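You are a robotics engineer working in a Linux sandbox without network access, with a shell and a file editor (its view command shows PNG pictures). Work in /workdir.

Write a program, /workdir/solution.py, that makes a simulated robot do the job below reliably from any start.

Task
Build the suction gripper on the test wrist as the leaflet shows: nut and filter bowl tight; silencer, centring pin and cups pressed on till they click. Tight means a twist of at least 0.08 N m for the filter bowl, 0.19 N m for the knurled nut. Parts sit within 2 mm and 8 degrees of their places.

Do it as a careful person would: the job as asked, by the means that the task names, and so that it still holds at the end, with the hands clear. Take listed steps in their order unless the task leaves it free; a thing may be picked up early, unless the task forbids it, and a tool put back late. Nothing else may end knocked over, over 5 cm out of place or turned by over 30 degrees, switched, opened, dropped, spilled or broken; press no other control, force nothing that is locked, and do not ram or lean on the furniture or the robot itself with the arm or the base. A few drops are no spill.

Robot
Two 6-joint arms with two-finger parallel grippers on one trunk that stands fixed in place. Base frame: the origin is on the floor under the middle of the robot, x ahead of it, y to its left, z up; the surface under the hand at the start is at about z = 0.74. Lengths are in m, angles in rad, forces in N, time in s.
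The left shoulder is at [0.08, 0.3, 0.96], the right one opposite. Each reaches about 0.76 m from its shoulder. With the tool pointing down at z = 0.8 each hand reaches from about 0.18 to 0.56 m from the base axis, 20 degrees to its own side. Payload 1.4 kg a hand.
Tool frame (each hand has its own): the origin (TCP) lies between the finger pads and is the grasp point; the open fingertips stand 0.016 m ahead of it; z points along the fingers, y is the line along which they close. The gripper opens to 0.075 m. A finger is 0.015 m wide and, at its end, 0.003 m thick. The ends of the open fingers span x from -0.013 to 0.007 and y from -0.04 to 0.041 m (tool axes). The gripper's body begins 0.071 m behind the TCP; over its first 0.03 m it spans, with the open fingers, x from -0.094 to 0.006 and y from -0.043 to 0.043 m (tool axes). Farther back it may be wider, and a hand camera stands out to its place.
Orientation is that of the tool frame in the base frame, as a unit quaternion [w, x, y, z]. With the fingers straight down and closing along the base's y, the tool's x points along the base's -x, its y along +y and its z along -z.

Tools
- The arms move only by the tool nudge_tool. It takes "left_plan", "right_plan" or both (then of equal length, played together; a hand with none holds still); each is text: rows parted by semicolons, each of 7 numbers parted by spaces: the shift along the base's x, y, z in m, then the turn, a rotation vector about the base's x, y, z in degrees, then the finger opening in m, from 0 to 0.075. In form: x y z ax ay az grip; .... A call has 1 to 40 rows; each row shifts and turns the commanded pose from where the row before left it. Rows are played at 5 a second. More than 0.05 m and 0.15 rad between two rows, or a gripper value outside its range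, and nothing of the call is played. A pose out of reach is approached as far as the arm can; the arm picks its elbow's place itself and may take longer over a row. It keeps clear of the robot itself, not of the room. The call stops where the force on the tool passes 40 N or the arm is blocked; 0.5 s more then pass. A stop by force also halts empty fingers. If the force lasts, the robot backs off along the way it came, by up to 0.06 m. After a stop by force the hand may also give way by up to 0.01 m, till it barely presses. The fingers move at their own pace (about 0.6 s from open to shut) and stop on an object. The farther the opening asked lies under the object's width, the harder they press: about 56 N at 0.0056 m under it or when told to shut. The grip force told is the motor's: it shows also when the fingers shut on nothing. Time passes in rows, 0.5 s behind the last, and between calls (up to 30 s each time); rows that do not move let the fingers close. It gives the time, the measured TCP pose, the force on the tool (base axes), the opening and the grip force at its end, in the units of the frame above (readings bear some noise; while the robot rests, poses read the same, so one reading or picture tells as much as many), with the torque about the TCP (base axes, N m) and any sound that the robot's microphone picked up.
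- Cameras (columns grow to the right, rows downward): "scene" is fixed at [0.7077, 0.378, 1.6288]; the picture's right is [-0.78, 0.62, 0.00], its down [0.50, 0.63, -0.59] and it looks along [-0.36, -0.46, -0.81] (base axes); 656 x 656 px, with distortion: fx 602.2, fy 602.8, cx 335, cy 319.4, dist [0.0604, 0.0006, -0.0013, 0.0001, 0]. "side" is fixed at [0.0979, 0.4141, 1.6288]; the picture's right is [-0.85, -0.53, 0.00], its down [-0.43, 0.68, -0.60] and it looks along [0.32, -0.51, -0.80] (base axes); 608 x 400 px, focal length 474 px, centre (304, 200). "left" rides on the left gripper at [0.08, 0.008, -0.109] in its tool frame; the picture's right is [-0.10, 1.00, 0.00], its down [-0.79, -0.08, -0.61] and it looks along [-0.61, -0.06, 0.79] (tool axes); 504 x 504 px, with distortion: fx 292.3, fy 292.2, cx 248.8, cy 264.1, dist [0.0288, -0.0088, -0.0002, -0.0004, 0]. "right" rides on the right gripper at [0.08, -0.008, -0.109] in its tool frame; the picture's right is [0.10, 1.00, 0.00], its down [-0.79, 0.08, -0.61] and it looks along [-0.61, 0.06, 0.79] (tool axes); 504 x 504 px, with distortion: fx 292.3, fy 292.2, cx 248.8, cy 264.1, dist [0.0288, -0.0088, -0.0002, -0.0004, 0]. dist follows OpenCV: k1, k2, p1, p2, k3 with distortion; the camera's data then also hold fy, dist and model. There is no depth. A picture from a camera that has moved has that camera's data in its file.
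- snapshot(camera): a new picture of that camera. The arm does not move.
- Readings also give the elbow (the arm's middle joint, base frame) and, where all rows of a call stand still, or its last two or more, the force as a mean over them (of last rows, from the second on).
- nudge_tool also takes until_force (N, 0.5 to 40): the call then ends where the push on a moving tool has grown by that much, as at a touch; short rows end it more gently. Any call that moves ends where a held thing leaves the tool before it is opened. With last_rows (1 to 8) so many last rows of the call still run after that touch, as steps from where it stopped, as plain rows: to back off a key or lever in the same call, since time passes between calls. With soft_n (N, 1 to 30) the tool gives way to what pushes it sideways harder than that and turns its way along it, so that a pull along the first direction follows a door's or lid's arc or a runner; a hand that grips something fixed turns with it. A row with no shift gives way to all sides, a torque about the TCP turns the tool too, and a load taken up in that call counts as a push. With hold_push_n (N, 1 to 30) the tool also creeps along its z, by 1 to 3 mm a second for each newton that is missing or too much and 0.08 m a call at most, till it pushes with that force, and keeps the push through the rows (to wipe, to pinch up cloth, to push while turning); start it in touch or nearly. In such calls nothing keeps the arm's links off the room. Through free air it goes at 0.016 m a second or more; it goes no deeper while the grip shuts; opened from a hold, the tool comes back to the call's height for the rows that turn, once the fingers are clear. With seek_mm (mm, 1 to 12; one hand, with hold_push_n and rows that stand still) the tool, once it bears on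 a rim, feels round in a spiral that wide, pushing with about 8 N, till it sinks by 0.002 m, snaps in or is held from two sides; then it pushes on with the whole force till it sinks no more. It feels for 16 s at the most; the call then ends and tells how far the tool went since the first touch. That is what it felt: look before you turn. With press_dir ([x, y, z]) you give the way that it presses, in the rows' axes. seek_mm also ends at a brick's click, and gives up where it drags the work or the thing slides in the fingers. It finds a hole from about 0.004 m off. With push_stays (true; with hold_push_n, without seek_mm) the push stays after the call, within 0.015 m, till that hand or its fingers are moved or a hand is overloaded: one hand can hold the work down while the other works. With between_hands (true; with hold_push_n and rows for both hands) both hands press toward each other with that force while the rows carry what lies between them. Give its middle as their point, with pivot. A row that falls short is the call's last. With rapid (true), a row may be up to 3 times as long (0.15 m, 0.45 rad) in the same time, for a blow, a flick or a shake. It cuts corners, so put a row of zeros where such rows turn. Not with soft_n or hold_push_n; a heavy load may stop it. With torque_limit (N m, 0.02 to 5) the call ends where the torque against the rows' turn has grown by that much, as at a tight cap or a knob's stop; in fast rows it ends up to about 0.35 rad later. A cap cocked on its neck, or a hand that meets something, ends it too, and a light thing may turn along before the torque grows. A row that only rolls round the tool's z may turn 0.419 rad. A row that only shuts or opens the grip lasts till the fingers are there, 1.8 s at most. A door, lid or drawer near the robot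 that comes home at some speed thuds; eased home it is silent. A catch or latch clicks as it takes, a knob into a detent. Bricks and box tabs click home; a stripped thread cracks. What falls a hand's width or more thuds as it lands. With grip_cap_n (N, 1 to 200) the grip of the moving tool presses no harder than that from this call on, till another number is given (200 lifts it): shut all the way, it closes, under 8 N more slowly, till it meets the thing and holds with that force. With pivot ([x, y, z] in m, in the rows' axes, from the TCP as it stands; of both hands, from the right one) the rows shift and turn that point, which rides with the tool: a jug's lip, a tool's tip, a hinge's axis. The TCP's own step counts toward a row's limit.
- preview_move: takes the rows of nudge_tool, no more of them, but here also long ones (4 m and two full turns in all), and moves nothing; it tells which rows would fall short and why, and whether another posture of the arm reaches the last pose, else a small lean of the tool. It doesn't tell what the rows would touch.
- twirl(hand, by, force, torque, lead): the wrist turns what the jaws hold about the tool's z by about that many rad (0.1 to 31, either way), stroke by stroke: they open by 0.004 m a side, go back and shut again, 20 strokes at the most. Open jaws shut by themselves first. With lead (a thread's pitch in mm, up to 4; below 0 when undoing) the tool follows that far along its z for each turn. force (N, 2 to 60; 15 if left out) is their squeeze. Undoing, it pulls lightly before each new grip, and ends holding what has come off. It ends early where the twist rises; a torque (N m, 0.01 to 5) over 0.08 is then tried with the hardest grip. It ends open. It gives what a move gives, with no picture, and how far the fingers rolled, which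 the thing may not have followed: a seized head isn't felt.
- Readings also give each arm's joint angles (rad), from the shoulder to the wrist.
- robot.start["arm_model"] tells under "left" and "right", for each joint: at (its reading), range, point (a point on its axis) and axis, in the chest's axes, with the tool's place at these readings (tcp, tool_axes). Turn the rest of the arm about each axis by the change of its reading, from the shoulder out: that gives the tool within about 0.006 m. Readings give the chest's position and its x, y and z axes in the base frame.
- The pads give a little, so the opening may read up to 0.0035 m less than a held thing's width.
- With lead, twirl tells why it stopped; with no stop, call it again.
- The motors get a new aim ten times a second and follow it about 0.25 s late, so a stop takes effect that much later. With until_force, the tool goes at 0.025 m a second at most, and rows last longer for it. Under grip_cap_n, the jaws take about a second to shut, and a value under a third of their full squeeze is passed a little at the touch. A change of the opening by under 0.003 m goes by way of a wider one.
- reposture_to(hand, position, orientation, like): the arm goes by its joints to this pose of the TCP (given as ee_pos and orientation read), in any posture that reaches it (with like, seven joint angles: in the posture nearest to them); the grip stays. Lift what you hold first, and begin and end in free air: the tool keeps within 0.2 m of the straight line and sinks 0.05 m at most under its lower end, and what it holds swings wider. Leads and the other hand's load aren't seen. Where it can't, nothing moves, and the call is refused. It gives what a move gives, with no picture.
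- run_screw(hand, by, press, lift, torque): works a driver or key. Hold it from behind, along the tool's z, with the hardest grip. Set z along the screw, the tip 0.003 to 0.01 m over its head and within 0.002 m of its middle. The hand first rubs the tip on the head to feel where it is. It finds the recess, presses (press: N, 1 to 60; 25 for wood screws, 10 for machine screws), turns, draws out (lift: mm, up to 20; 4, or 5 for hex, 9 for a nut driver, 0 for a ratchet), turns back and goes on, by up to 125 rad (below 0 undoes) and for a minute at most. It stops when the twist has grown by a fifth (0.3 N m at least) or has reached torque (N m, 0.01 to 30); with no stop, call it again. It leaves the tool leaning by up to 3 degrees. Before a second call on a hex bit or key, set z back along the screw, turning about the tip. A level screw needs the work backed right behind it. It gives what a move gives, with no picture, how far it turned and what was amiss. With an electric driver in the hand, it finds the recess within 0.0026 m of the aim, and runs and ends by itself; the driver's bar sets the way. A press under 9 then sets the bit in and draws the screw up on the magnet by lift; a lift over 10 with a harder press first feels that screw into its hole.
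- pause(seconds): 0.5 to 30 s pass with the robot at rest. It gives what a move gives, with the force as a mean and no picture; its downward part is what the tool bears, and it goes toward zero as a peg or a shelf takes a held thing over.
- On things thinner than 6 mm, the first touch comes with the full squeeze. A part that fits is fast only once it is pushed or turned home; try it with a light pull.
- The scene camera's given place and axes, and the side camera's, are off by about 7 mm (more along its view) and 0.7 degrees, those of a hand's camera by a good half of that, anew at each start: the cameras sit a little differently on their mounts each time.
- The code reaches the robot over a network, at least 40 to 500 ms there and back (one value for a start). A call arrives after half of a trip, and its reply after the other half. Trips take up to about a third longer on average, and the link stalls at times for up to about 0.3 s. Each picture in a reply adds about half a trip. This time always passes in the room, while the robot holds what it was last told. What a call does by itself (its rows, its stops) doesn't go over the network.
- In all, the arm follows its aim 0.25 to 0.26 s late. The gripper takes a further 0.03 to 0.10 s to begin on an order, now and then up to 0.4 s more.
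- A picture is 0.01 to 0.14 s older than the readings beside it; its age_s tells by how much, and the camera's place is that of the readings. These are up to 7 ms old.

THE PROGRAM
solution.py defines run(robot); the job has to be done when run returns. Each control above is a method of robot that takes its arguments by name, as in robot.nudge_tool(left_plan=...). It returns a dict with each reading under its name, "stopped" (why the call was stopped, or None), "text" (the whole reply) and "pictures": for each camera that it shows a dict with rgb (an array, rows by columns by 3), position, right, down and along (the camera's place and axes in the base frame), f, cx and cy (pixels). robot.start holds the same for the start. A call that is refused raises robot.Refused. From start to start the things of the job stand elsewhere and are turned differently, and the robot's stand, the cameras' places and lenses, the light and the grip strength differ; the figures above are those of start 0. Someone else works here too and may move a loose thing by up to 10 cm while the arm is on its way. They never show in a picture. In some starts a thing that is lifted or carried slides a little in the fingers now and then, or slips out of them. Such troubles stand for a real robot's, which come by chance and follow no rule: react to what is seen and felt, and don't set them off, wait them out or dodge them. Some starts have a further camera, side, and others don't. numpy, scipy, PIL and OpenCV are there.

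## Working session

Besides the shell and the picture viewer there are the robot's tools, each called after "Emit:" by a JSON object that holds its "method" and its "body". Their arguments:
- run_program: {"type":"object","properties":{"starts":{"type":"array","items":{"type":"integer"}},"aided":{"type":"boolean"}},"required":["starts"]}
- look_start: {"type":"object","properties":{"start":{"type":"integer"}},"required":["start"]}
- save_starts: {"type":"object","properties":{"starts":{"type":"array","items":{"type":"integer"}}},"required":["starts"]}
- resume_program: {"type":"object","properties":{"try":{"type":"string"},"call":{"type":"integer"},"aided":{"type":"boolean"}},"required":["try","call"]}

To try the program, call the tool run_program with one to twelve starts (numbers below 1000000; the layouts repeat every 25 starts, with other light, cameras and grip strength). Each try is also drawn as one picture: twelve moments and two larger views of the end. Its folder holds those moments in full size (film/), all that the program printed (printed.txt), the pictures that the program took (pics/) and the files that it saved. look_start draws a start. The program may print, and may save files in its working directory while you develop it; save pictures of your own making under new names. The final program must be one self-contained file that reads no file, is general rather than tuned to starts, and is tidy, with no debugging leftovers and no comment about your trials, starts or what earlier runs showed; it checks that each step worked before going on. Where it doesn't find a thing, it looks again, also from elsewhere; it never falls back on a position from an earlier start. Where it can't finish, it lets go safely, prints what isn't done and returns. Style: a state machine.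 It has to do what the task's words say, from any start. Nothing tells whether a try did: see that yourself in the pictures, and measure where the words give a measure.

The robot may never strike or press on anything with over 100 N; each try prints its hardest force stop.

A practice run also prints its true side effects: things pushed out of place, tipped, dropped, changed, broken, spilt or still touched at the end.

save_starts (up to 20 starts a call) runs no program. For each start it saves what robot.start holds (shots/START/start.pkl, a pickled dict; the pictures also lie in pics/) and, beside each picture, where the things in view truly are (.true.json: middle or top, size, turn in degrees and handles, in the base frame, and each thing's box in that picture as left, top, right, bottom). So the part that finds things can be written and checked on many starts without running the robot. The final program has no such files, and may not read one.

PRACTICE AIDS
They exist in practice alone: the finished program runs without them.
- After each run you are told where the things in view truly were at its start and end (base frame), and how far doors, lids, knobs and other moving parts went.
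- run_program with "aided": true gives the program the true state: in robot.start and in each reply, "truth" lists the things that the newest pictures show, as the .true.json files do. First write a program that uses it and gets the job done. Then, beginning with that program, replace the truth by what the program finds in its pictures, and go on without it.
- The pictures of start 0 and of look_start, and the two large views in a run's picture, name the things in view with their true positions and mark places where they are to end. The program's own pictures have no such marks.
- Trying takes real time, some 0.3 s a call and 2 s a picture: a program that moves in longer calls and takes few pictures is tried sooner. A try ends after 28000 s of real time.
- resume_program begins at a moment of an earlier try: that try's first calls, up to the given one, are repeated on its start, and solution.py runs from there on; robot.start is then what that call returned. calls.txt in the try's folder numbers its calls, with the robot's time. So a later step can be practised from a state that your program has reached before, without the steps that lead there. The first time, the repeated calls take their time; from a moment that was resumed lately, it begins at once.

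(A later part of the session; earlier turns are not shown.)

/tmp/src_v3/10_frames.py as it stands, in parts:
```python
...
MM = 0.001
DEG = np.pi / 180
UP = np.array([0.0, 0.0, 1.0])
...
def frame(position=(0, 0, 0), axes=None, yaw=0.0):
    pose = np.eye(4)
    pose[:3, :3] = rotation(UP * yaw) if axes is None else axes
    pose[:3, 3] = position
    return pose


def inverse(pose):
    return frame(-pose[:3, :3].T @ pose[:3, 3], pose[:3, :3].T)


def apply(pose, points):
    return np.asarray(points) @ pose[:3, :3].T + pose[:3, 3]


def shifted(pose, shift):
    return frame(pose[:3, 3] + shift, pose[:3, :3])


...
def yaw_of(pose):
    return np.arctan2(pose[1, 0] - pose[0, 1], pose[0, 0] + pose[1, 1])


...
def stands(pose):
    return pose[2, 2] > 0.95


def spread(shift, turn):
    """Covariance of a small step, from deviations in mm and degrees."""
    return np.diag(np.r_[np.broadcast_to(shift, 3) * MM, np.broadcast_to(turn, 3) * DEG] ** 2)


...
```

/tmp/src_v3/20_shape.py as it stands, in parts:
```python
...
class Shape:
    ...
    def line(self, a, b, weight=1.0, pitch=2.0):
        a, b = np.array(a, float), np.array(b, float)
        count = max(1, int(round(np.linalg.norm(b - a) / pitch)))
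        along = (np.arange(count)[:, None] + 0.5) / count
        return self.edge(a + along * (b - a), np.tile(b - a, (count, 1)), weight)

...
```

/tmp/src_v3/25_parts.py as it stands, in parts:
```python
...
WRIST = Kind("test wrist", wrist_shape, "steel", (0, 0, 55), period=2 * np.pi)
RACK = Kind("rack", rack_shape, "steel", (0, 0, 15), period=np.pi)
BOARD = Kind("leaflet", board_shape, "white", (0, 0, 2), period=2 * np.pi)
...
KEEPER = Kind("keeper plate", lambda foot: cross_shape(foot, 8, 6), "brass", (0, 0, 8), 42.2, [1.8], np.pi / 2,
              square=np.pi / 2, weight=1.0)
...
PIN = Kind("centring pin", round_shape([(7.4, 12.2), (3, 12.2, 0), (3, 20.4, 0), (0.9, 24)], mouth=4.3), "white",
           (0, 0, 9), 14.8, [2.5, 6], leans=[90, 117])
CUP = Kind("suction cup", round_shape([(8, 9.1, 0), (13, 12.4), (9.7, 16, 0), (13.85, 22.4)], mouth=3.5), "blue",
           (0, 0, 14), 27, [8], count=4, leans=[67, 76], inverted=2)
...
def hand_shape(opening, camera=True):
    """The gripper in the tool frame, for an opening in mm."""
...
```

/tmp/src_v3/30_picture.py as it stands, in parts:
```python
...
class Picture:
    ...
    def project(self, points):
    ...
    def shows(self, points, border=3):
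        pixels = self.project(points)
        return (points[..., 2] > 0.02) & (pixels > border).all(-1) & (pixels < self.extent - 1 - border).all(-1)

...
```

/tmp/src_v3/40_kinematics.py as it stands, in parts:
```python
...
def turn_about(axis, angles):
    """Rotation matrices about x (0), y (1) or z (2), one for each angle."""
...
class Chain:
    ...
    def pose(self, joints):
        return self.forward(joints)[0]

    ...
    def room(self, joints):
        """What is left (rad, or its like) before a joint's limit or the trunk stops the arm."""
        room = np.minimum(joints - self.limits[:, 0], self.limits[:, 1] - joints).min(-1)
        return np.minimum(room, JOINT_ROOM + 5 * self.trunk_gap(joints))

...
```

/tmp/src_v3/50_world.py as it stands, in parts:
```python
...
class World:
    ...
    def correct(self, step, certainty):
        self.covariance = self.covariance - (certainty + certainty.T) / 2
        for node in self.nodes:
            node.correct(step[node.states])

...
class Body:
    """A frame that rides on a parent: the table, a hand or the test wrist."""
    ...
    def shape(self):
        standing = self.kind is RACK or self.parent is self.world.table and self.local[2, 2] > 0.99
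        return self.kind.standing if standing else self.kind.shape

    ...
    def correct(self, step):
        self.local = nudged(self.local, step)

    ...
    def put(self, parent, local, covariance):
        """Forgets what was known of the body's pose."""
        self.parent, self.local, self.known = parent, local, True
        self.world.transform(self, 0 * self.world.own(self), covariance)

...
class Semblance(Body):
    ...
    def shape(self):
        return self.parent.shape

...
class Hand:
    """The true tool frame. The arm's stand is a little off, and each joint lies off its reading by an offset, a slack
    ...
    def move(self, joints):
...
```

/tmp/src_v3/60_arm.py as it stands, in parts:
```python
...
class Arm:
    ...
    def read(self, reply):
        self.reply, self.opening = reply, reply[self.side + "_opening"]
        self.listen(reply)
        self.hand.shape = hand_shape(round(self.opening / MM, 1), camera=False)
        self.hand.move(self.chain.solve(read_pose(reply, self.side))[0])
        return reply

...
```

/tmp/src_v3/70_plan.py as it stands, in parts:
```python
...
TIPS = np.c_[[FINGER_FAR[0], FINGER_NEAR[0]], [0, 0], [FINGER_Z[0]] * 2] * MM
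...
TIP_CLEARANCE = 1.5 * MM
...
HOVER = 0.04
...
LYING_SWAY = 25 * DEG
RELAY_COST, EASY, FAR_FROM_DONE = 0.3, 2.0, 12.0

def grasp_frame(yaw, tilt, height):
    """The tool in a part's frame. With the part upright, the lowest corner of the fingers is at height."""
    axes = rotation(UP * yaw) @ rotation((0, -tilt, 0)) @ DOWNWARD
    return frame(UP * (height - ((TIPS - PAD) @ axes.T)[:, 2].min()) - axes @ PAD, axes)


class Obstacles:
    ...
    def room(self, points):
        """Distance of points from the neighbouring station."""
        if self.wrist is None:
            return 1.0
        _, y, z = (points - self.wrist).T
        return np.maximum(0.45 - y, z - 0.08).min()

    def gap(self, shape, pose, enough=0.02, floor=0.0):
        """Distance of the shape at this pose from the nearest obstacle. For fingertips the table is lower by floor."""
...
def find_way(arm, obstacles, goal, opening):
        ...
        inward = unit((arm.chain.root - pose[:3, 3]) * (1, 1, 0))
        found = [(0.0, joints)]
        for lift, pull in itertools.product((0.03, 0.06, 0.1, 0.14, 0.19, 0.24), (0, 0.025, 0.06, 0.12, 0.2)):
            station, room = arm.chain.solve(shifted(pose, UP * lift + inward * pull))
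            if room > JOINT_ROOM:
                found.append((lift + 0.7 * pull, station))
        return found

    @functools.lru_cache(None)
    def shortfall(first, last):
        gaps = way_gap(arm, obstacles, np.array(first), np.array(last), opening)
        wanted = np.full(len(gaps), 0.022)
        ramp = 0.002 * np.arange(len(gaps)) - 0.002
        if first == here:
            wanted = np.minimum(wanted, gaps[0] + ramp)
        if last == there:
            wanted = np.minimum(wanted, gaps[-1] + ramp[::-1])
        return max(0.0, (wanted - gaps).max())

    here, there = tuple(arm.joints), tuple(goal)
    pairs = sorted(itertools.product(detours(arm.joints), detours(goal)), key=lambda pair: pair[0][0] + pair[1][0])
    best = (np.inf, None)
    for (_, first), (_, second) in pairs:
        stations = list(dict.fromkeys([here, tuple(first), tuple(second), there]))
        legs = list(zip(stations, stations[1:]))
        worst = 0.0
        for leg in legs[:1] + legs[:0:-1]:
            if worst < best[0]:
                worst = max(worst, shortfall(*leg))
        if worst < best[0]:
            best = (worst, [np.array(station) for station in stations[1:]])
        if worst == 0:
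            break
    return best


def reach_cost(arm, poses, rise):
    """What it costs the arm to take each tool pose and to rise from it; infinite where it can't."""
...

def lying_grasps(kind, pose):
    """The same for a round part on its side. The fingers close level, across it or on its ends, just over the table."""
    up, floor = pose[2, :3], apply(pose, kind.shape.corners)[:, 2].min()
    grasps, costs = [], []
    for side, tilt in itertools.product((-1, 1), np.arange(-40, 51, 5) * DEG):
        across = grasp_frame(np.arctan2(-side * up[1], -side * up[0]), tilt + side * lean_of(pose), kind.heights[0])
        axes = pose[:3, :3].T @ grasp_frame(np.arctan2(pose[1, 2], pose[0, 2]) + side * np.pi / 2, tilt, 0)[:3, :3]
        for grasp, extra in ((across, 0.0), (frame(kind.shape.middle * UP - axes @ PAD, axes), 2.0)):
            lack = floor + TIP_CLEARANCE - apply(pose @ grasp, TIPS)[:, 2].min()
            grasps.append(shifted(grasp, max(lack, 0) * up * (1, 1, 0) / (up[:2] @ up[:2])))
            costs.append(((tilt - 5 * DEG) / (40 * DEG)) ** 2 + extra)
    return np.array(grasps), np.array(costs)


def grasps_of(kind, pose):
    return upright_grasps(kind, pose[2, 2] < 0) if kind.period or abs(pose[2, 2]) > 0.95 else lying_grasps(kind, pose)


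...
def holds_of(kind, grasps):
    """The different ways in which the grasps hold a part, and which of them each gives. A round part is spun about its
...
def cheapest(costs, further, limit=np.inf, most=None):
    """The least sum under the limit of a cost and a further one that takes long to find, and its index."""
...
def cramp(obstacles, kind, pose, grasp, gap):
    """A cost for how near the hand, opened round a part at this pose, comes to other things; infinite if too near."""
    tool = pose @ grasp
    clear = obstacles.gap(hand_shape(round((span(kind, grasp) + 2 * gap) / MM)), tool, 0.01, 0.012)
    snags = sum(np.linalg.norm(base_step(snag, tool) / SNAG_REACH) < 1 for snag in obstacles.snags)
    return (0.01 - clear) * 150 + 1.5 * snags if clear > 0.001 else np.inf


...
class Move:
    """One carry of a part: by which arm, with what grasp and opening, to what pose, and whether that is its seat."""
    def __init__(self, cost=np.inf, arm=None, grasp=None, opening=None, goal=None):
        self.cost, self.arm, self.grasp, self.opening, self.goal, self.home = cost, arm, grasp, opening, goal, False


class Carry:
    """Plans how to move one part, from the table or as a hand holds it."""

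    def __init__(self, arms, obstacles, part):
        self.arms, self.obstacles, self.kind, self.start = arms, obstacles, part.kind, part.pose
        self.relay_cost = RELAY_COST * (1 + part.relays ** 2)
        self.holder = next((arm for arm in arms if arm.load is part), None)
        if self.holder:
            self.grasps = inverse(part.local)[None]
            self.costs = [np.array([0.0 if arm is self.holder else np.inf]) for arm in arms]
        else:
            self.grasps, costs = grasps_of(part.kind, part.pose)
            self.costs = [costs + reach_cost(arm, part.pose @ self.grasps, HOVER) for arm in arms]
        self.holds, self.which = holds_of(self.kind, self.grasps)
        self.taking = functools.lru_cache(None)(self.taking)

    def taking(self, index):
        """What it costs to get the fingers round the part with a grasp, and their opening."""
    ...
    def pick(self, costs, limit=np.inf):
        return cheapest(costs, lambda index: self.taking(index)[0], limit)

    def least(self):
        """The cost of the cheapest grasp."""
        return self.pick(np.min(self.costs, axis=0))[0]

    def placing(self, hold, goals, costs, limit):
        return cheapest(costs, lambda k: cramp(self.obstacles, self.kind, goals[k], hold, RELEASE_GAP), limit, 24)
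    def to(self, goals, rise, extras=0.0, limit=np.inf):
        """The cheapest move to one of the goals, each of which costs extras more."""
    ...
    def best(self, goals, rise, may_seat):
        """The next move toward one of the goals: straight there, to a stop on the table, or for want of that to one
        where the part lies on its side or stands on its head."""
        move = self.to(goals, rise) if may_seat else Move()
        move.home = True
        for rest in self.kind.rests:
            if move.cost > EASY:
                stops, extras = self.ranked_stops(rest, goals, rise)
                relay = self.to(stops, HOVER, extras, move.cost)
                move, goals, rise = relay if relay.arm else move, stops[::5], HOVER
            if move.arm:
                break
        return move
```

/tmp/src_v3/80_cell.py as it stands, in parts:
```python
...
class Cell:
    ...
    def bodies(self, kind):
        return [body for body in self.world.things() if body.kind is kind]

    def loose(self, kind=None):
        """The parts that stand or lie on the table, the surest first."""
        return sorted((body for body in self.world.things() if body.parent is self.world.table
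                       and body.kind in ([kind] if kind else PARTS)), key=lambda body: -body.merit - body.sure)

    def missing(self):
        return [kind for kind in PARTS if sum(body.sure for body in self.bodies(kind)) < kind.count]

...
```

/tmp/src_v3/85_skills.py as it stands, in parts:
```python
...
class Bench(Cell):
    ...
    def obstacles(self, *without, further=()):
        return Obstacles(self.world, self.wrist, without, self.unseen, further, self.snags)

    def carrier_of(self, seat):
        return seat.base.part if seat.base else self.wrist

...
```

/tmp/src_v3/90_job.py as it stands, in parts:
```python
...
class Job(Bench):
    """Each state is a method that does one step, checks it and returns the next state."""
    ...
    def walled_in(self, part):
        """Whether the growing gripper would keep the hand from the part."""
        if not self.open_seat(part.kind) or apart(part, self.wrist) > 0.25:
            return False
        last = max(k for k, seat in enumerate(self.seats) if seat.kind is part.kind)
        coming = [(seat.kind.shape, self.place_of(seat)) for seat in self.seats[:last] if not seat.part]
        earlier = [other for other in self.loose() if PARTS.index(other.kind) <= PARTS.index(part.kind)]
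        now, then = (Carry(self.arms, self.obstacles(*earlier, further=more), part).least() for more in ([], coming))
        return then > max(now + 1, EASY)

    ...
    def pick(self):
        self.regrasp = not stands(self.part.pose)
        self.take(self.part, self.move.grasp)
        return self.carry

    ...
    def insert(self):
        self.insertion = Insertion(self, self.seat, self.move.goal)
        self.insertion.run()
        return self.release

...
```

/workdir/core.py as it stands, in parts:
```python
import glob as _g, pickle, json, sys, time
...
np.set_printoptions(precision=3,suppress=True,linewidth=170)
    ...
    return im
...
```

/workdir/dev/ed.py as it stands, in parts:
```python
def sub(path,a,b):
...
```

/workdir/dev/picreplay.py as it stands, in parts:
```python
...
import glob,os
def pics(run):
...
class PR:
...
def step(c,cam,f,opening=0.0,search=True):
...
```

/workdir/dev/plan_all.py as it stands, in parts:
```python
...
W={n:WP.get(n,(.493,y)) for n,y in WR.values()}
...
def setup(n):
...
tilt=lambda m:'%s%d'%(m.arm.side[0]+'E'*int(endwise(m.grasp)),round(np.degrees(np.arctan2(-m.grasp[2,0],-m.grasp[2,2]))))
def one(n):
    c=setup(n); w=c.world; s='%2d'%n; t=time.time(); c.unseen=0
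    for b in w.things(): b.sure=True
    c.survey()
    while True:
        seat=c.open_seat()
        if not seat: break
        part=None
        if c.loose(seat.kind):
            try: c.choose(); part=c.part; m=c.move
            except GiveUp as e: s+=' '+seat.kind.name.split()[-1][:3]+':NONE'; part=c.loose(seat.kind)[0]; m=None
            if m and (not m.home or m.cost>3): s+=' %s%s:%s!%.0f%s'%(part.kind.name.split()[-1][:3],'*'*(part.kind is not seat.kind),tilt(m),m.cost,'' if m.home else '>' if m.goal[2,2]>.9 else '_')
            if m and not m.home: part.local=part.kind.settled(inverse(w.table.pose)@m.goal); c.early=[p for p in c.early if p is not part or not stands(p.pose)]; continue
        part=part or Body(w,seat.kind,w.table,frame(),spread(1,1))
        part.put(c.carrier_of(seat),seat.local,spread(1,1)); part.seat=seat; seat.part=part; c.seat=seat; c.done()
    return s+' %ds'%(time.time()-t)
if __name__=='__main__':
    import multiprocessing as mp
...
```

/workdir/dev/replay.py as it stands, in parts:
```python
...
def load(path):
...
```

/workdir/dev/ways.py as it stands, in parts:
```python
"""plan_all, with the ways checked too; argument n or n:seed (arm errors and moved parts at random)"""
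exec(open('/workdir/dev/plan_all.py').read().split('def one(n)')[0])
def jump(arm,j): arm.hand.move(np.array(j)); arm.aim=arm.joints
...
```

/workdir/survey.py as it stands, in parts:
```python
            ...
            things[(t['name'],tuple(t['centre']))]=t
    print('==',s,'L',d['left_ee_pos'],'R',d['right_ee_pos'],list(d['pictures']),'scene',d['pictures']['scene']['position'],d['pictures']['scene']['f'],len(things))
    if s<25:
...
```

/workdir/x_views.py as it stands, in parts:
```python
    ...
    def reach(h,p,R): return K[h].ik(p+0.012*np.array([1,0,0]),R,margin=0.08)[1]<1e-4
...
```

View /workdir/v/nb.png

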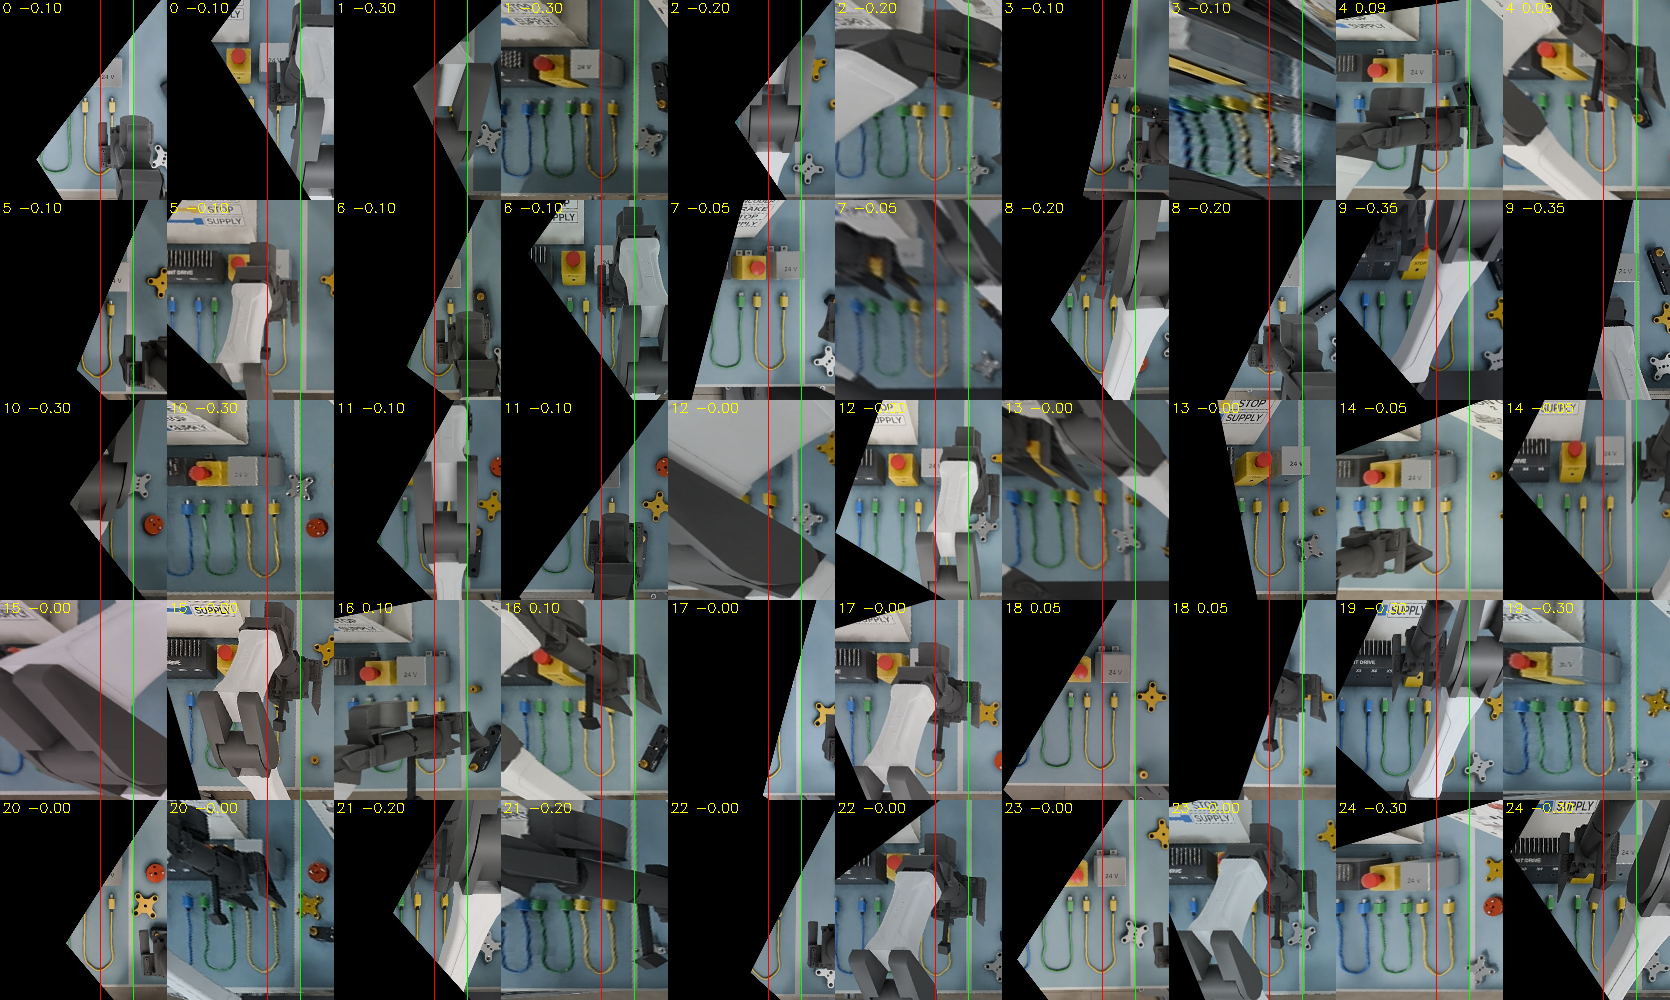

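```bash
cd /workdir; export OMP_NUM_THREADS=1 OPENBLAS_NUM_THREADS=1; cat > /tmp/p2.py <<'E'
exec(open('/workdir/dev/picreplay.py').read())
run='037_start319'; c=Job(PR(run)); t=time.time()
for n,cam,f in pics(run):
    if n==0: continue
    if n>75: break
    step(c,cam,f,0)
print(time.time()-t,'missing',[k.name for k in c.missing()])
for k in (WRIST,RACK,BOARD,PIN,CUP):
    for b in c.bodies(k): print(k.name,b.pose[:3,3].round(4),round(yaw_of(b.pose)/DEG,1),b.sure)
pin=c.loose(PIN)[0]; c.unseen=0
others=[b for b in c.loose() if b.kind not in (CUP,)]
C=Carry(c.arms,c.obstacles(*others),pin); print('least',C.least())
ok=[(round(C.costs[1][i]+C.taking(i)[0],1),i) for i in np.flatnonzero(C.costs[1]<np.inf) if C.taking(i)[0]<np.inf]; print(len(np.flatnonzero(C.costs[1]<np.inf)),ok)
print(np.degrees(c.arms[1].hand.errors[0]).round(1))
E
python /tmp/p2.py &
cat > dev/reach.py <<'E'
"""how often is there no grasp for a part that has been moved, or as it stands"""
exec(open('/workdir/dev/plan_all.py').read().split('def one(n)')[0])
def one(n):
    c=setup(n); w=c.world; c.unseen=0; rng=np.random.default_rng(n); out=[]
    if not c.bodies(BOARD): Body(w,BOARD,w.table,frame((W[n][0]+.17,W[n][1]-.02,0),yaw=-90*DEG),spread(1,1))
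    base=[a.hand.errors.copy() for a in c.arms]; rack=c.bodies(RACK)[0]; r0=rack.local
    for seat in c.seats:
        ps=c.loose(seat.kind); part=ps[0] if ps else Body(w,seat.kind,w.table,frame(),spread(1,1)); p0=part.local
        for k in range(REPS*bool(ps)*bool(stands(p0))):
            for a,e in zip(c.arms,base): a.hand.errors=e.copy(); a.hand.errors[0]+=rng.normal(0,Hand.DOUBT[0]); a.hand.correct(np.zeros(30))
            rack.local=r0@frame((*rng.normal(0,.0015,2),0))
            for _ in range(50):
                a=rng.uniform(0,7); part.local=shifted(p0,rng.uniform(.04,.1)*np.array([np.cos(a),np.sin(a),0])*(k>0))
                ob=c.obstacles(part); ob.table-=.1
                if not k or ob.gap(part.shape,part.pose)>.004 and part.pose[0,3]>.25: break
            t=time.time(); cost=Carry(c.arms,c.obstacles(part),part).least()
            out.append((n,k,part.kind.name,part.pose[:2,3].round(3).tolist(),(part.pose[:2,3]-W[n]).round(3).tolist(),round(yaw_of(part.pose)/DEG),round(float(cost),1),round(time.time()-t,1)))
        part.put(c.carrier_of(seat),seat.local,spread(1,1)); part.seat=seat; seat.part=part; seat.done=True
    return out
REPS=5
if __name__=='__main__':
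    import multiprocessing as mp
    R=sum(mp.Pool(2).map(one,range(25)),[])
    for r in R:
        if r[6]>9: print(*r)
    for name,S in (('unmoved',[r for r in R if not r[1]]),('moved',[r for r in R if r[1]])): print(name,len(S),'none',sum(r[6]==np.inf for r in S),'>6',sum(r[6]>6 for r in S),'slowest',max(r[7] for r in S))
E
time python dev/reach.py; wait
```

```text
13.3088059425354 missing ['suction cup']
test wrist [ 0.495 -0.302  0.739] -89.7 False
rack [ 0.521 -0.517  0.739] -89.9 False
leaflet [ 0.663 -0.357  0.74 ] -90.0 False
centring pin [ 0.547 -0.57   0.74 ] -71.5 True
suction cup [ 0.378 -0.443  0.739] -39.0 True
suction cup [ 0.293 -0.28   0.739] -109.3 True
suction cup [ 0.624 -0.538  0.739] -61.7 True
least inf
87 []
[ 0.3  0.6  0.3 -1.6  1.7 -0.6]
0 3 suction cup [0.558, -0.105] [0.065, -0.002] -111 inf 0.2
2 0 ejector body [0.59, -0.04] [0.097, 0.163] 67 inf 0.0
3 2 suction cup [0.761, -0.422] [0.268, -0.319] -97 inf 0.0
4 1 suction cup [0.558, 0.065] [0.065, -0.02] -56 inf 0.1
5 1 cup stem [0.558, -0.115] [0.065, -0.012] 52 inf 0.1
5 3 cup stem [0.574, -0.091] [0.081, 0.012] 52 inf 0.1
7 1 cup stem [0.571, -0.06] [0.078, -0.008] -39 inf 0.1
7 2 suction cup [0.564, -0.041] [0.071, 0.011] -10 inf 0.1
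7 4 suction cup [0.556, -0.042] [0.063, 0.01] -10 inf 0.1
9 2 cup stem [0.446, -0.423] [0.005, -0.072] 1 inf 0.2
11 1 cup stem [0.668, -0.011] [0.175, 0.092] -123 inf 0.0
12 3 cup stem [0.503, -0.075] [0.01, -0.072] -118 inf 0.2
12 1 keeper plate [0.684, 0.294] [0.191, 0.297] 44 inf 0.0
12 3 keeper plate [0.687, 0.238] [0.194, 0.241] 44 inf 0.0
14 1 cup stem [0.558, -0.048] [0.065, 0.005] 143 inf 0.1
15 2 keeper plate [0.714, 0.306] [0.221, 0.309] 30 inf 0.0
17 3 knurled nut [0.569, -0.012] [0.076, -0.009] 179 inf 0.1
17 2 centring pin [0.688, -0.247] [0.195, -0.244] -34 inf 0.0
18 3 filter bowl [0.651, 0.016] [0.158, -0.031] -68 inf 0.0
19 0 cup stem [0.573, -0.277] [0.08, 0.026] -68 inf 0.1
19 1 suction cup [0.691, -0.593] [0.198, -0.29] -172 inf 0.0
21 1 ejector body [0.266, -0.287] [-0.227, -0.084] -175 inf 0.0
21 4 filter element [0.502, -0.129] [0.009, 0.074] -61 inf 0.2
22 4 nozzle cartridge [0.517, 0.074] [0.024, 0.077] -101 inf 0.1
23 2 filter element [0.616, -0.121] [0.123, -0.118] 145 inf 0.1
23 1 cup stem [0.558, -0.006] [0.065, -0.003] -151 inf 0.1
23 2 keeper plate [0.715, 0.32] [0.222, 0.323] 53 inf 0.0
23 3 keeper plate [0.72, 0.35] [0.227, 0.353] 53 inf 0.0
23 4 keeper plate [0.735, 0.27] [0.242, 0.273] 53 inf 0.0
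24 2 centring pin [0.557, -0.312] [0.064, -0.009] 127 inf 0.4
24 2 suction cup [0.643, -0.626] [0.15, -0.323] 39 inf 0.0
24 4 suction cup [0.66, -0.654] [0.167, -0.351] 39 inf 0.0
unmoved 399 none 2 >6 2 slowest 0.3
moved 1596 none 30 >6 30 slowest 0.4
real	0m28.683s
user	0m51.143s
sys	0m1.026s
```

```bash
cd /workdir; export OMP_NUM_THREADS=1 OPENBLAS_NUM_THREADS=1; cat > /tmp/e1.py <<'E'
import sys; sys.path.insert(0,'/workdir/dev')
from ed import sub
sub('src/70_plan.py','''        """Distance of points from the neighbouring station."""
        if self.wrist is None:
            return 1.0
        _, y, z = (points - self.wrist).T
        return np.maximum(0.45 - y, z - 0.08).min()
''','''        """Distance of points from the neighbouring station and from its power supply, which stands out."""
        if self.wrist is None:
            return 1.0
        x, y, z = (points - self.wrist).T
        supply = np.max([np.abs(x - 0.09) - 0.05, 0.377 - y, z - 0.062], axis=0)
        return min(np.maximum(0.45 - y, z - 0.08).min(), supply.min())
''')
sub('src/70_plan.py','''RELAY_COST, EASY, FAR_FROM_DONE = 0.3, 2.0, 12.0''','''RELAY_COST, EASY, HARD, FAR_FROM_DONE = 0.3, 2.0, 6.0, 12.0''')
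sub('src/70_plan.py','''def lying_grasps(kind, pose):
    """The same for a round part on its side.''','''@functools.lru_cache(None)
def awkward_grasps(kind):
    """A wider choice for a part on its foot: the hand may also be twisted, lean to its side or grip the very top."""
    top = kind.shape.corners[np.abs(kind.shape.corners[:, 1]) > 0.45 * kind.width, 2].max()
    yaws, twist = np.arange(0, 2 * np.pi - 0.1, kind.square or 15 * DEG), (10 if kind.square else 5) * DEG
    grasps, costs = [], []
    for lean, tilt in itertools.product(np.arange(-15, 16, 7.5) * DEG, np.arange(-20, 51, 5) * DEG):
        lowest = TIP_CLEARANCE + abs(lean) * (kind.width / 2 + 9 * MM)
        highest = top - 3.5 * MM - abs(lean) * kind.width / 2
        for rank, height in enumerate([np.clip(kind.heights[-1], lowest, highest), highest] * bool(lowest < highest)):
            pivot = (height + top) / 2
            grasp = frame(UP * pivot, turn_about(0, lean)) @ grasp_frame(0, tilt, height - pivot)
            for yaw, side in itertools.product(yaws, (-1, 0, 1)):
                grasps.append(frame(yaw=yaw + side * twist) @ grasp)
                costs.append(((tilt / DEG - 12) / 22) ** 2 + 0.8 * rank + 6 * (abs(lean) + abs(side) * twist))
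    return np.array(grasps), np.array(costs)


def lying_grasps(kind, pose):
    """Grasps of a round part on its side.''')
sub('src/70_plan.py','''        self.cost, self.arm, self.grasp, self.opening, self.goal, self.home = cost, arm, grasp, opening, goal, False
''','''        self.cost, self.arm, self.grasp, self.opening, self.goal = cost, arm, grasp, opening, goal
        self.home = self.awkward = False
''')
sub('src/70_plan.py','''    """Plans how to move one part, from the table or as a hand holds it."""
''','''    """Plans how to move one part, from the table or as a hand holds it. An awkward grasp only gets it out."""
''')
sub('src/70_plan.py','''        if self.holder:
            self.grasps = inverse(part.local)[None]
            self.costs = [np.array([0.0 if arm is self.holder else np.inf]) for arm in arms]
        else:
            self.grasps, costs = grasps_of(part.kind, part.pose)
            self.costs = [costs + reach_cost(arm, part.pose @ self.grasps, HOVER) for arm in arms]
        self.holds, self.which = holds_of(self.kind, self.grasps)
        self.taking = functools.lru_cache(None)(self.taking)

''','''        self.taking, self.awkward = functools.lru_cache(None)(self.taking), False
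        if self.holder:
            self.grasps = inverse(part.local)[None]
            self.costs = [np.array([0.0 if arm is self.holder else np.inf]) for arm in arms]
        elif self.consider(*grasps_of(part.kind, part.pose))[0] > HARD and stands(part.pose):
            grasps, costs = awkward_grasps(part.kind)
            best, self.awkward = [self.consider(grasps, costs)[1] or 0], True
            self.consider(grasps[best], costs[best])
        self.holds, self.which = holds_of(self.kind, self.grasps)

    def consider(self, grasps, costs):
        """Makes these the grasps to choose from. Gives the cost and the index of the cheapest."""
        self.grasps, self.costs = grasps, [costs + reach_cost(arm, self.start @ grasps, HOVER) for arm in self.arms]
        self.taking.cache_clear()
        self.least, index = self.pick(np.min(self.costs, axis=0))
        return self.least, index

''')
sub('src/70_plan.py','''    def least(self):
        """The cost of the cheapest grasp."""
        return self.pick(np.min(self.costs, axis=0))[0]

''','')
sub('src/70_plan.py','''        move = self.to(goals, rise) if may_seat else Move()
''','''        move = self.to(goals, rise) if may_seat and not self.awkward else Move()
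''')
sub('src/70_plan.py','''            if move.arm:
                break
        return move
''','''            if move.arm:
                break
        move.awkward = self.awkward
        return move
''')
sub('src/90_job.py','part).least() for more','part).least for more')
sub('src/90_job.py','self.regrasp = not stands(self.part.pose)','self.regrasp = self.move.awkward or not stands(self.part.pose)')
E
python /tmp/e1.py; python - <<'E'
s=open('/workdir/dev/reach.py').read()
s=s.replace("cost=Carry(c.arms,c.obstacles(part),part).least()","C=Carry(c.arms,c.obstacles(part),part); cost=C.least; g=C.grasps[0]; how='AWK lean %d tilt %d h %d yaw %d'%(np.arcsin(g[2,1])/DEG,np.arctan2(-g[2,0],-g[2,2])/DEG,apply(g,TIPS)[:,2].min()/MM,np.arctan2(*g[:2,1])/DEG) if C.awkward else ''")
s=s.replace("round(time.time()-t,1)))","round(time.time()-t,1),how))").replace("if r[6]>9:","if r[8]:")
open('/workdir/dev/reach.py','w').write(s)
E
time python dev/reach.py; sed -n '/^def find/,$p' src/30_picture.py; sed -n '/^def stands/,/^$/p' src/10_frames.py
```

```text
0 3 suction cup [0.558, -0.105] [0.065, -0.002] -111 inf 3.5 AWK lean -14 tilt -20 h 8 yaw 5
2 0 ejector body [0.59, -0.04] [0.097, 0.163] 67 2.2 0.0 AWK lean -14 tilt 20 h 11 yaw 0
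2 1 keeper plate [0.682, 0.1] [0.189, 0.303] -26 4.0 0.0 AWK lean 0 tilt 45 h 1 yaw -10
2 3 keeper plate [0.687, 0.161] [0.194, 0.364] -26 inf 0.0 AWK lean 0 tilt -20 h 1 yaw 10
2 4 keeper plate [0.686, 0.121] [0.193, 0.324] -26 inf 0.0 AWK lean 0 tilt -20 h 1 yaw 10
3 2 suction cup [0.761, -0.422] [0.268, -0.319] -97 inf 0.1 AWK lean -14 tilt -20 h 8 yaw 5
5 1 cup stem [0.558, -0.115] [0.065, -0.012] 52 3.2 1.5 AWK lean 0 tilt 14 h 31 yaw 15
5 3 cup stem [0.574, -0.091] [0.081, 0.012] 52 3.6 1.2 AWK lean 0 tilt 25 h 31 yaw -9
7 1 cup stem [0.571, -0.06] [0.078, -0.008] -39 3.9 1.3 AWK lean 14 tilt 20 h 30 yaw -45
7 2 suction cup [0.564, -0.041] [0.071, 0.011] -10 inf 2.9 AWK lean -14 tilt -20 h 8 yaw 5
7 4 suction cup [0.556, -0.042] [0.063, 0.01] -10 inf 3.0 AWK lean -14 tilt -20 h 8 yaw 5
9 2 cup stem [0.446, -0.423] [0.005, -0.072] 1 inf 5.8 AWK lean -14 tilt -20 h 21 yaw 5
11 1 cup stem [0.668, -0.011] [0.175, 0.092] -123 4.2 0.1 AWK lean 0 tilt 50 h 20 yaw -94
12 3 cup stem [0.503, -0.075] [0.01, -0.072] -118 inf 4.3 AWK lean -14 tilt -20 h 21 yaw 5
12 1 keeper plate [0.684, 0.294] [0.191, 0.297] 44 3.7 0.0 AWK lean 0 tilt 45 h 1 yaw 10
12 2 keeper plate [0.681, 0.238] [0.188, 0.241] 44 3.1 0.0 AWK lean 0 tilt 40 h 1 yaw 80
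12 3 keeper plate [0.687, 0.238] [0.194, 0.241] 44 3.7 0.0 AWK lean 0 tilt 45 h 1 yaw 80
14 1 cup stem [0.558, -0.048] [0.065, 0.005] 143 9.3 2.2 AWK lean 14 tilt 50 h 30 yaw 65
15 2 keeper plate [0.714, 0.306] [0.221, 0.309] 30 3.7 0.0 AWK lean 0 tilt 45 h 1 yaw 10
17 3 knurled nut [0.569, -0.012] [0.076, -0.009] 179 6.8 2.3 AWK lean 7 tilt 45 h 10 yaw 100
17 2 centring pin [0.688, -0.247] [0.195, -0.244] -34 8.3 0.3 AWK lean -14 tilt 45 h 6 yaw -100
18 3 filter bowl [0.651, 0.016] [0.158, -0.031] -68 4.5 0.3 AWK lean 0 tilt 50 h 29 yaw -105
19 0 cup stem [0.573, -0.277] [0.08, 0.026] -68 1.8 0.6 AWK lean 0 tilt 14 h 31 yaw -59
19 1 suction cup [0.691, -0.593] [0.198, -0.29] -172 inf 0.1 AWK lean -14 tilt -20 h 8 yaw 5
21 1 ejector body [0.266, -0.287] [-0.227, -0.084] -175 4.4 0.1 AWK lean 7 tilt 0 h 16 yaw -180
21 4 filter element [0.502, -0.129] [0.009, 0.074] -61 inf 3.7 AWK lean -14 tilt -20 h 11 yaw 5
22 4 nozzle cartridge [0.517, 0.074] [0.024, 0.077] -101 5.5 3.0 AWK lean 0 tilt -5 h 26 yaw -169
23 2 filter element [0.616, -0.121] [0.123, -0.118] 145 3.2 0.4 AWK lean -14 tilt 20 h 11 yaw 60
23 1 cup stem [0.558, -0.006] [0.065, -0.003] -151 8.1 1.8 AWK lean 7 tilt 49 h 30 yaw 125
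23 0 keeper plate [0.684, 0.258] [0.191, 0.261] 53 3.0 0.0 AWK lean 0 tilt 40 h 1 yaw 80
23 2 keeper plate [0.715, 0.32] [0.222, 0.323] 53 inf 0.0 AWK lean 0 tilt -20 h 1 yaw 10
23 3 keeper plate [0.72, 0.35] [0.227, 0.353] 53 inf 0.0 AWK lean 0 tilt -20 h 1 yaw 10
23 4 keeper plate [0.735, 0.27] [0.242, 0.273] 53 inf 0.0 AWK lean 0 tilt -20 h 1 yaw 10
24 2 keeper plate [0.621, 0.027] [0.128, 0.33] -180 4.8 0.0 AWK lean 0 tilt 45 h 1 yaw 170
24 1 suction cup [0.643, -0.626] [0.15, -0.323] 39 4.3 0.1 AWK lean 14 tilt 45 h 8 yaw 105
24 3 suction cup [0.66, -0.654] [0.167, -0.351] 39 inf 0.1 AWK lean -14 tilt -20 h 8 yaw 5
unmoved 399 none 0 >6 0 slowest 0.6
moved 1596 none 14 >6 18 slowest 5.8
def find(picture, bodies, guess, covariance, screens=(), most=2):
    """The best fit near the guess. If the nearest edges give a poor one, farther ones are tried."""
    starts, fits = likely_starts(picture, bodies, guess, covariance, screens, most), []
    for widths in ((2, 1.3, 1, 0.8), (4, 3, 2, 1.3, 1, 0.8)):
        fits += [Fit(picture, bodies, guess, covariance, screens, start, widths) for start in starts]
        best = max(fits, key=lambda fit: fit.support - 0.002 * fit.surprise)
        if best.support > 0.5:
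            break
    return best
def stands(pose):
    return pose[2, 2] > 0.95

real	0m45.144s
user	1m16.090s
sys	0m0.690s
```

```bash
cd /workdir; export OMP_NUM_THREADS=1 OPENBLAS_NUM_THREADS=1; sed -e 's/\*(k>0))/*0)/; s/if not k or ob.gap/if 1 or ob.gap/; s/rng.normal(0,.0015,2),0/rng.normal((0,.003),.002,2),0/; s/REPS=5/REPS=8/' dev/reach.py > dev/reach0.py; time python dev/reach0.py; sed -i 's/C.least()/C.least,C.awkward,C.grasps[0].round(4)/' /tmp/p2.py; python /tmp/p2.py | tail -7
```

```text
2 0 ejector body [0.59, -0.04] [0.097, 0.163] 67 2.2 0.0 AWK lean -14 tilt 20 h 11 yaw 0
2 1 ejector body [0.59, -0.04] [0.097, 0.163] 67 2.2 0.0 AWK lean -14 tilt 20 h 11 yaw 0
2 2 ejector body [0.59, -0.04] [0.097, 0.163] 67 2.3 0.0 AWK lean -14 tilt 20 h 11 yaw 0
2 3 ejector body [0.59, -0.04] [0.097, 0.163] 67 2.2 0.0 AWK lean -14 tilt 20 h 11 yaw 0
2 4 ejector body [0.59, -0.04] [0.097, 0.163] 67 2.2 0.0 AWK lean -14 tilt 20 h 11 yaw 0
2 5 ejector body [0.59, -0.04] [0.097, 0.163] 67 2.2 0.0 AWK lean -14 tilt 20 h 11 yaw 0
2 6 ejector body [0.59, -0.04] [0.097, 0.163] 67 2.2 0.0 AWK lean -14 tilt 20 h 11 yaw 0
2 7 ejector body [0.59, -0.04] [0.097, 0.163] 67 2.2 0.0 AWK lean -14 tilt 20 h 11 yaw 0
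19 0 cup stem [0.573, -0.277] [0.08, 0.026] -68 1.8 0.6 AWK lean 0 tilt 14 h 31 yaw -59
19 1 cup stem [0.573, -0.277] [0.08, 0.026] -68 1.8 0.5 AWK lean 0 tilt 14 h 31 yaw -59
19 2 cup stem [0.573, -0.277] [0.08, 0.026] -68 1.8 0.5 AWK lean 0 tilt 14 h 31 yaw -59
19 3 cup stem [0.573, -0.277] [0.08, 0.026] -68 1.8 0.5 AWK lean 0 tilt 14 h 31 yaw -59
19 4 cup stem [0.573, -0.277] [0.08, 0.026] -68 1.8 0.5 AWK lean 0 tilt 14 h 31 yaw -59
19 5 cup stem [0.573, -0.277] [0.08, 0.026] -68 1.8 0.5 AWK lean 0 tilt 14 h 31 yaw -59
19 6 cup stem [0.573, -0.277] [0.08, 0.026] -68 1.8 0.6 AWK lean 0 tilt 14 h 31 yaw -59
19 7 cup stem [0.573, -0.277] [0.08, 0.026] -68 1.8 0.6 AWK lean 0 tilt 14 h 31 yaw -59
19 1 centring pin [0.544, -0.571] [0.051, -0.268] 128 2.5 0.4 AWK lean 0 tilt 25 h 5 yaw 130
19 2 centring pin [0.544, -0.571] [0.051, -0.268] 128 3.2 0.4 AWK lean 0 tilt 25 h 8 yaw 130
19 3 centring pin [0.544, -0.571] [0.051, -0.268] 128 2.5 0.3 AWK lean -7 tilt 19 h 6 yaw 135
19 4 centring pin [0.544, -0.571] [0.051, -0.268] 128 3.5 0.5 AWK lean 0 tilt 29 h 8 yaw 145
19 5 centring pin [0.544, -0.571] [0.051, -0.268] 128 2.7 0.3 AWK lean 0 tilt 25 h 8 yaw 135
19 7 centring pin [0.544, -0.571] [0.051, -0.268] 128 4.3 0.7 AWK lean 0 tilt 25 h 8 yaw 130
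23 0 keeper plate [0.684, 0.258] [0.191, 0.261] 53 3.0 0.0 AWK lean 0 tilt 40 h 1 yaw 80
23 1 keeper plate [0.684, 0.258] [0.191, 0.261] 53 3.0 0.0 AWK lean 0 tilt 40 h 1 yaw 80
23 2 keeper plate [0.684, 0.258] [0.191, 0.261] 53 3.0 0.0 AWK lean 0 tilt 40 h 1 yaw 80
23 3 keeper plate [0.684, 0.258] [0.191, 0.261] 53 3.0 0.0 AWK lean 0 tilt 40 h 1 yaw 80
23 4 keeper plate [0.684, 0.258] [0.191, 0.261] 53 3.0 0.0 AWK lean 0 tilt 40 h 1 yaw 80
23 5 keeper plate [0.684, 0.258] [0.191, 0.261] 53 3.0 0.0 AWK lean 0 tilt 40 h 1 yaw 80
23 6 keeper plate [0.684, 0.258] [0.191, 0.261] 53 3.0 0.0 AWK lean 0 tilt 40 h 1 yaw 80
23 7 keeper plate [0.684, 0.258] [0.191, 0.261] 53 3.0 0.0 AWK lean 0 tilt 40 h 1 yaw 80
unmoved 399 none 0 >6 0 slowest 0.6
moved 2793 none 0 >6 0 slowest 0.7
suction cup [ 0.624 -0.538  0.739] -61.7 True
least 3.2951332458717317 True [[-0.31  -0.94   0.144 -0.002]
 [-0.852  0.342  0.397 -0.005]
 [-0.423  0.    -0.906  0.026]
 [ 0.     0.     0.     1.   ]]
1 [(np.float64(3.3), np.int64(0))]
[ 0.3  0.6  0.3 -1.6  1.7 -0.6]
real	0m34.322s
user	1m5.274s
sys	0m0.660s
```

```bash
cd /workdir; export OMP_NUM_THREADS=1 OPENBLAS_NUM_THREADS=1; cat > /tmp/p3.py <<'E'
exec(open('/workdir/dev/picreplay.py').read())
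run='037_start323'; c=Job(PR(run)); ims=[]
box=np.array([(x,y,z) for z in (0,.06) for x,y in ((.045,.38),(.13,.38),(.13,.46),(.045,.46))])
for n,cam,f in pics(run):
    if n==0: continue
    if n>80: break
    arm=step(c,cam,f,0)
    if not c.wrist: continue
    P=c.picture; pts=apply(inverse(arm.camera.pose),box+c.wrist.pose[:3,3])
    if P.shows(pts).mean()>.4:
        px=P.project(pts); im=cv2.imread(f)
        for a,b in [(k,(k+1)%4) for k in range(4)]+[(4+k,4+(k+1)%4) for k in range(4)]+[(k,k+4) for k in range(4)]: cv2.line(im,tuple(map(int,px[a])),tuple(map(int,px[b])),(0,0,255),1)
        cv2.putText(im,str(n),(5,20),0,.6,(0,255,255),2); ims.append(im)
print(len(ims),c.wrist.pose[:3,3]); ims=(ims+[ims[0]*0]*6)[:6]
cv2.imwrite('/workdir/v/box.png',np.vstack([np.hstack(ims[:3]),np.hstack(ims[3:])]))
for n,cam,f in pics(run):
    p=np.array(json.load(open(f[:-3]+'json'))['position'])-c.wrist.pose[:3,3]
    if p[1]>.3 and p[0]>0 and p[2]<.1: print(n,cam,p.round(3))
k=c.loose(KEEPER)[0]; c.unseen=0; ob=c.obstacles(*c.loose()); G,cs=grasps_of(KEEPER,k.pose); rc=reach_cost(c.arms[0],k.pose@G,HOVER)
for i in np.flatnonzero(rc<np.inf):
    t=k.pose@G[i]; print(i,round(np.arctan2(-G[i][2,0],-G[i][2,2])/DEG),(apply(t,(.08,0,-.109))-c.wrist.pose[:3,3]).round(3),round(ob.room(apply(t,hand_shape(56).corners)),4),cramp(ob,KEEPER,k.pose,G[i],.007))
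E
python /tmp/p3.py
```

```text
Traceback (most recent call last):
  File "/tmp/p3.py", line 2, in <module>
    run='037_start323'; c=Job(PR(run)); ims=[]
                              ~~^^^^^
  File "<string>", line 14, in __init__
FileNotFoundError: [Errno 2] No such file or directory: '/workdir/shots/323/start.pkl'
```

View /workdir/v/box.png

```text
The path /workdir/v/box.png does not exist. Please provide a valid path.
```

Emit:
{"method": "save_starts", "body": {"starts": [323]}}

```text
shots/323: start.pkl, pics/000_scene.true.json, pics/000_right.true.json, pics/000_left.true.json, pics/000_side.true.json
```

```bash
cd /workdir; export OMP_NUM_THREADS=1 OPENBLAS_NUM_THREADS=1; python /tmp/p3.py
```

```text
9 [ 0.493 -0.003  0.74 ]
699 left [0.088 0.36  0.074]
701 left [0.088 0.353 0.053]
704 left [0.087 0.357 0.036]
708 left [0.089 0.355 0.068]
58 45 [0.079 0.348 0.038] -0.0111 inf
```

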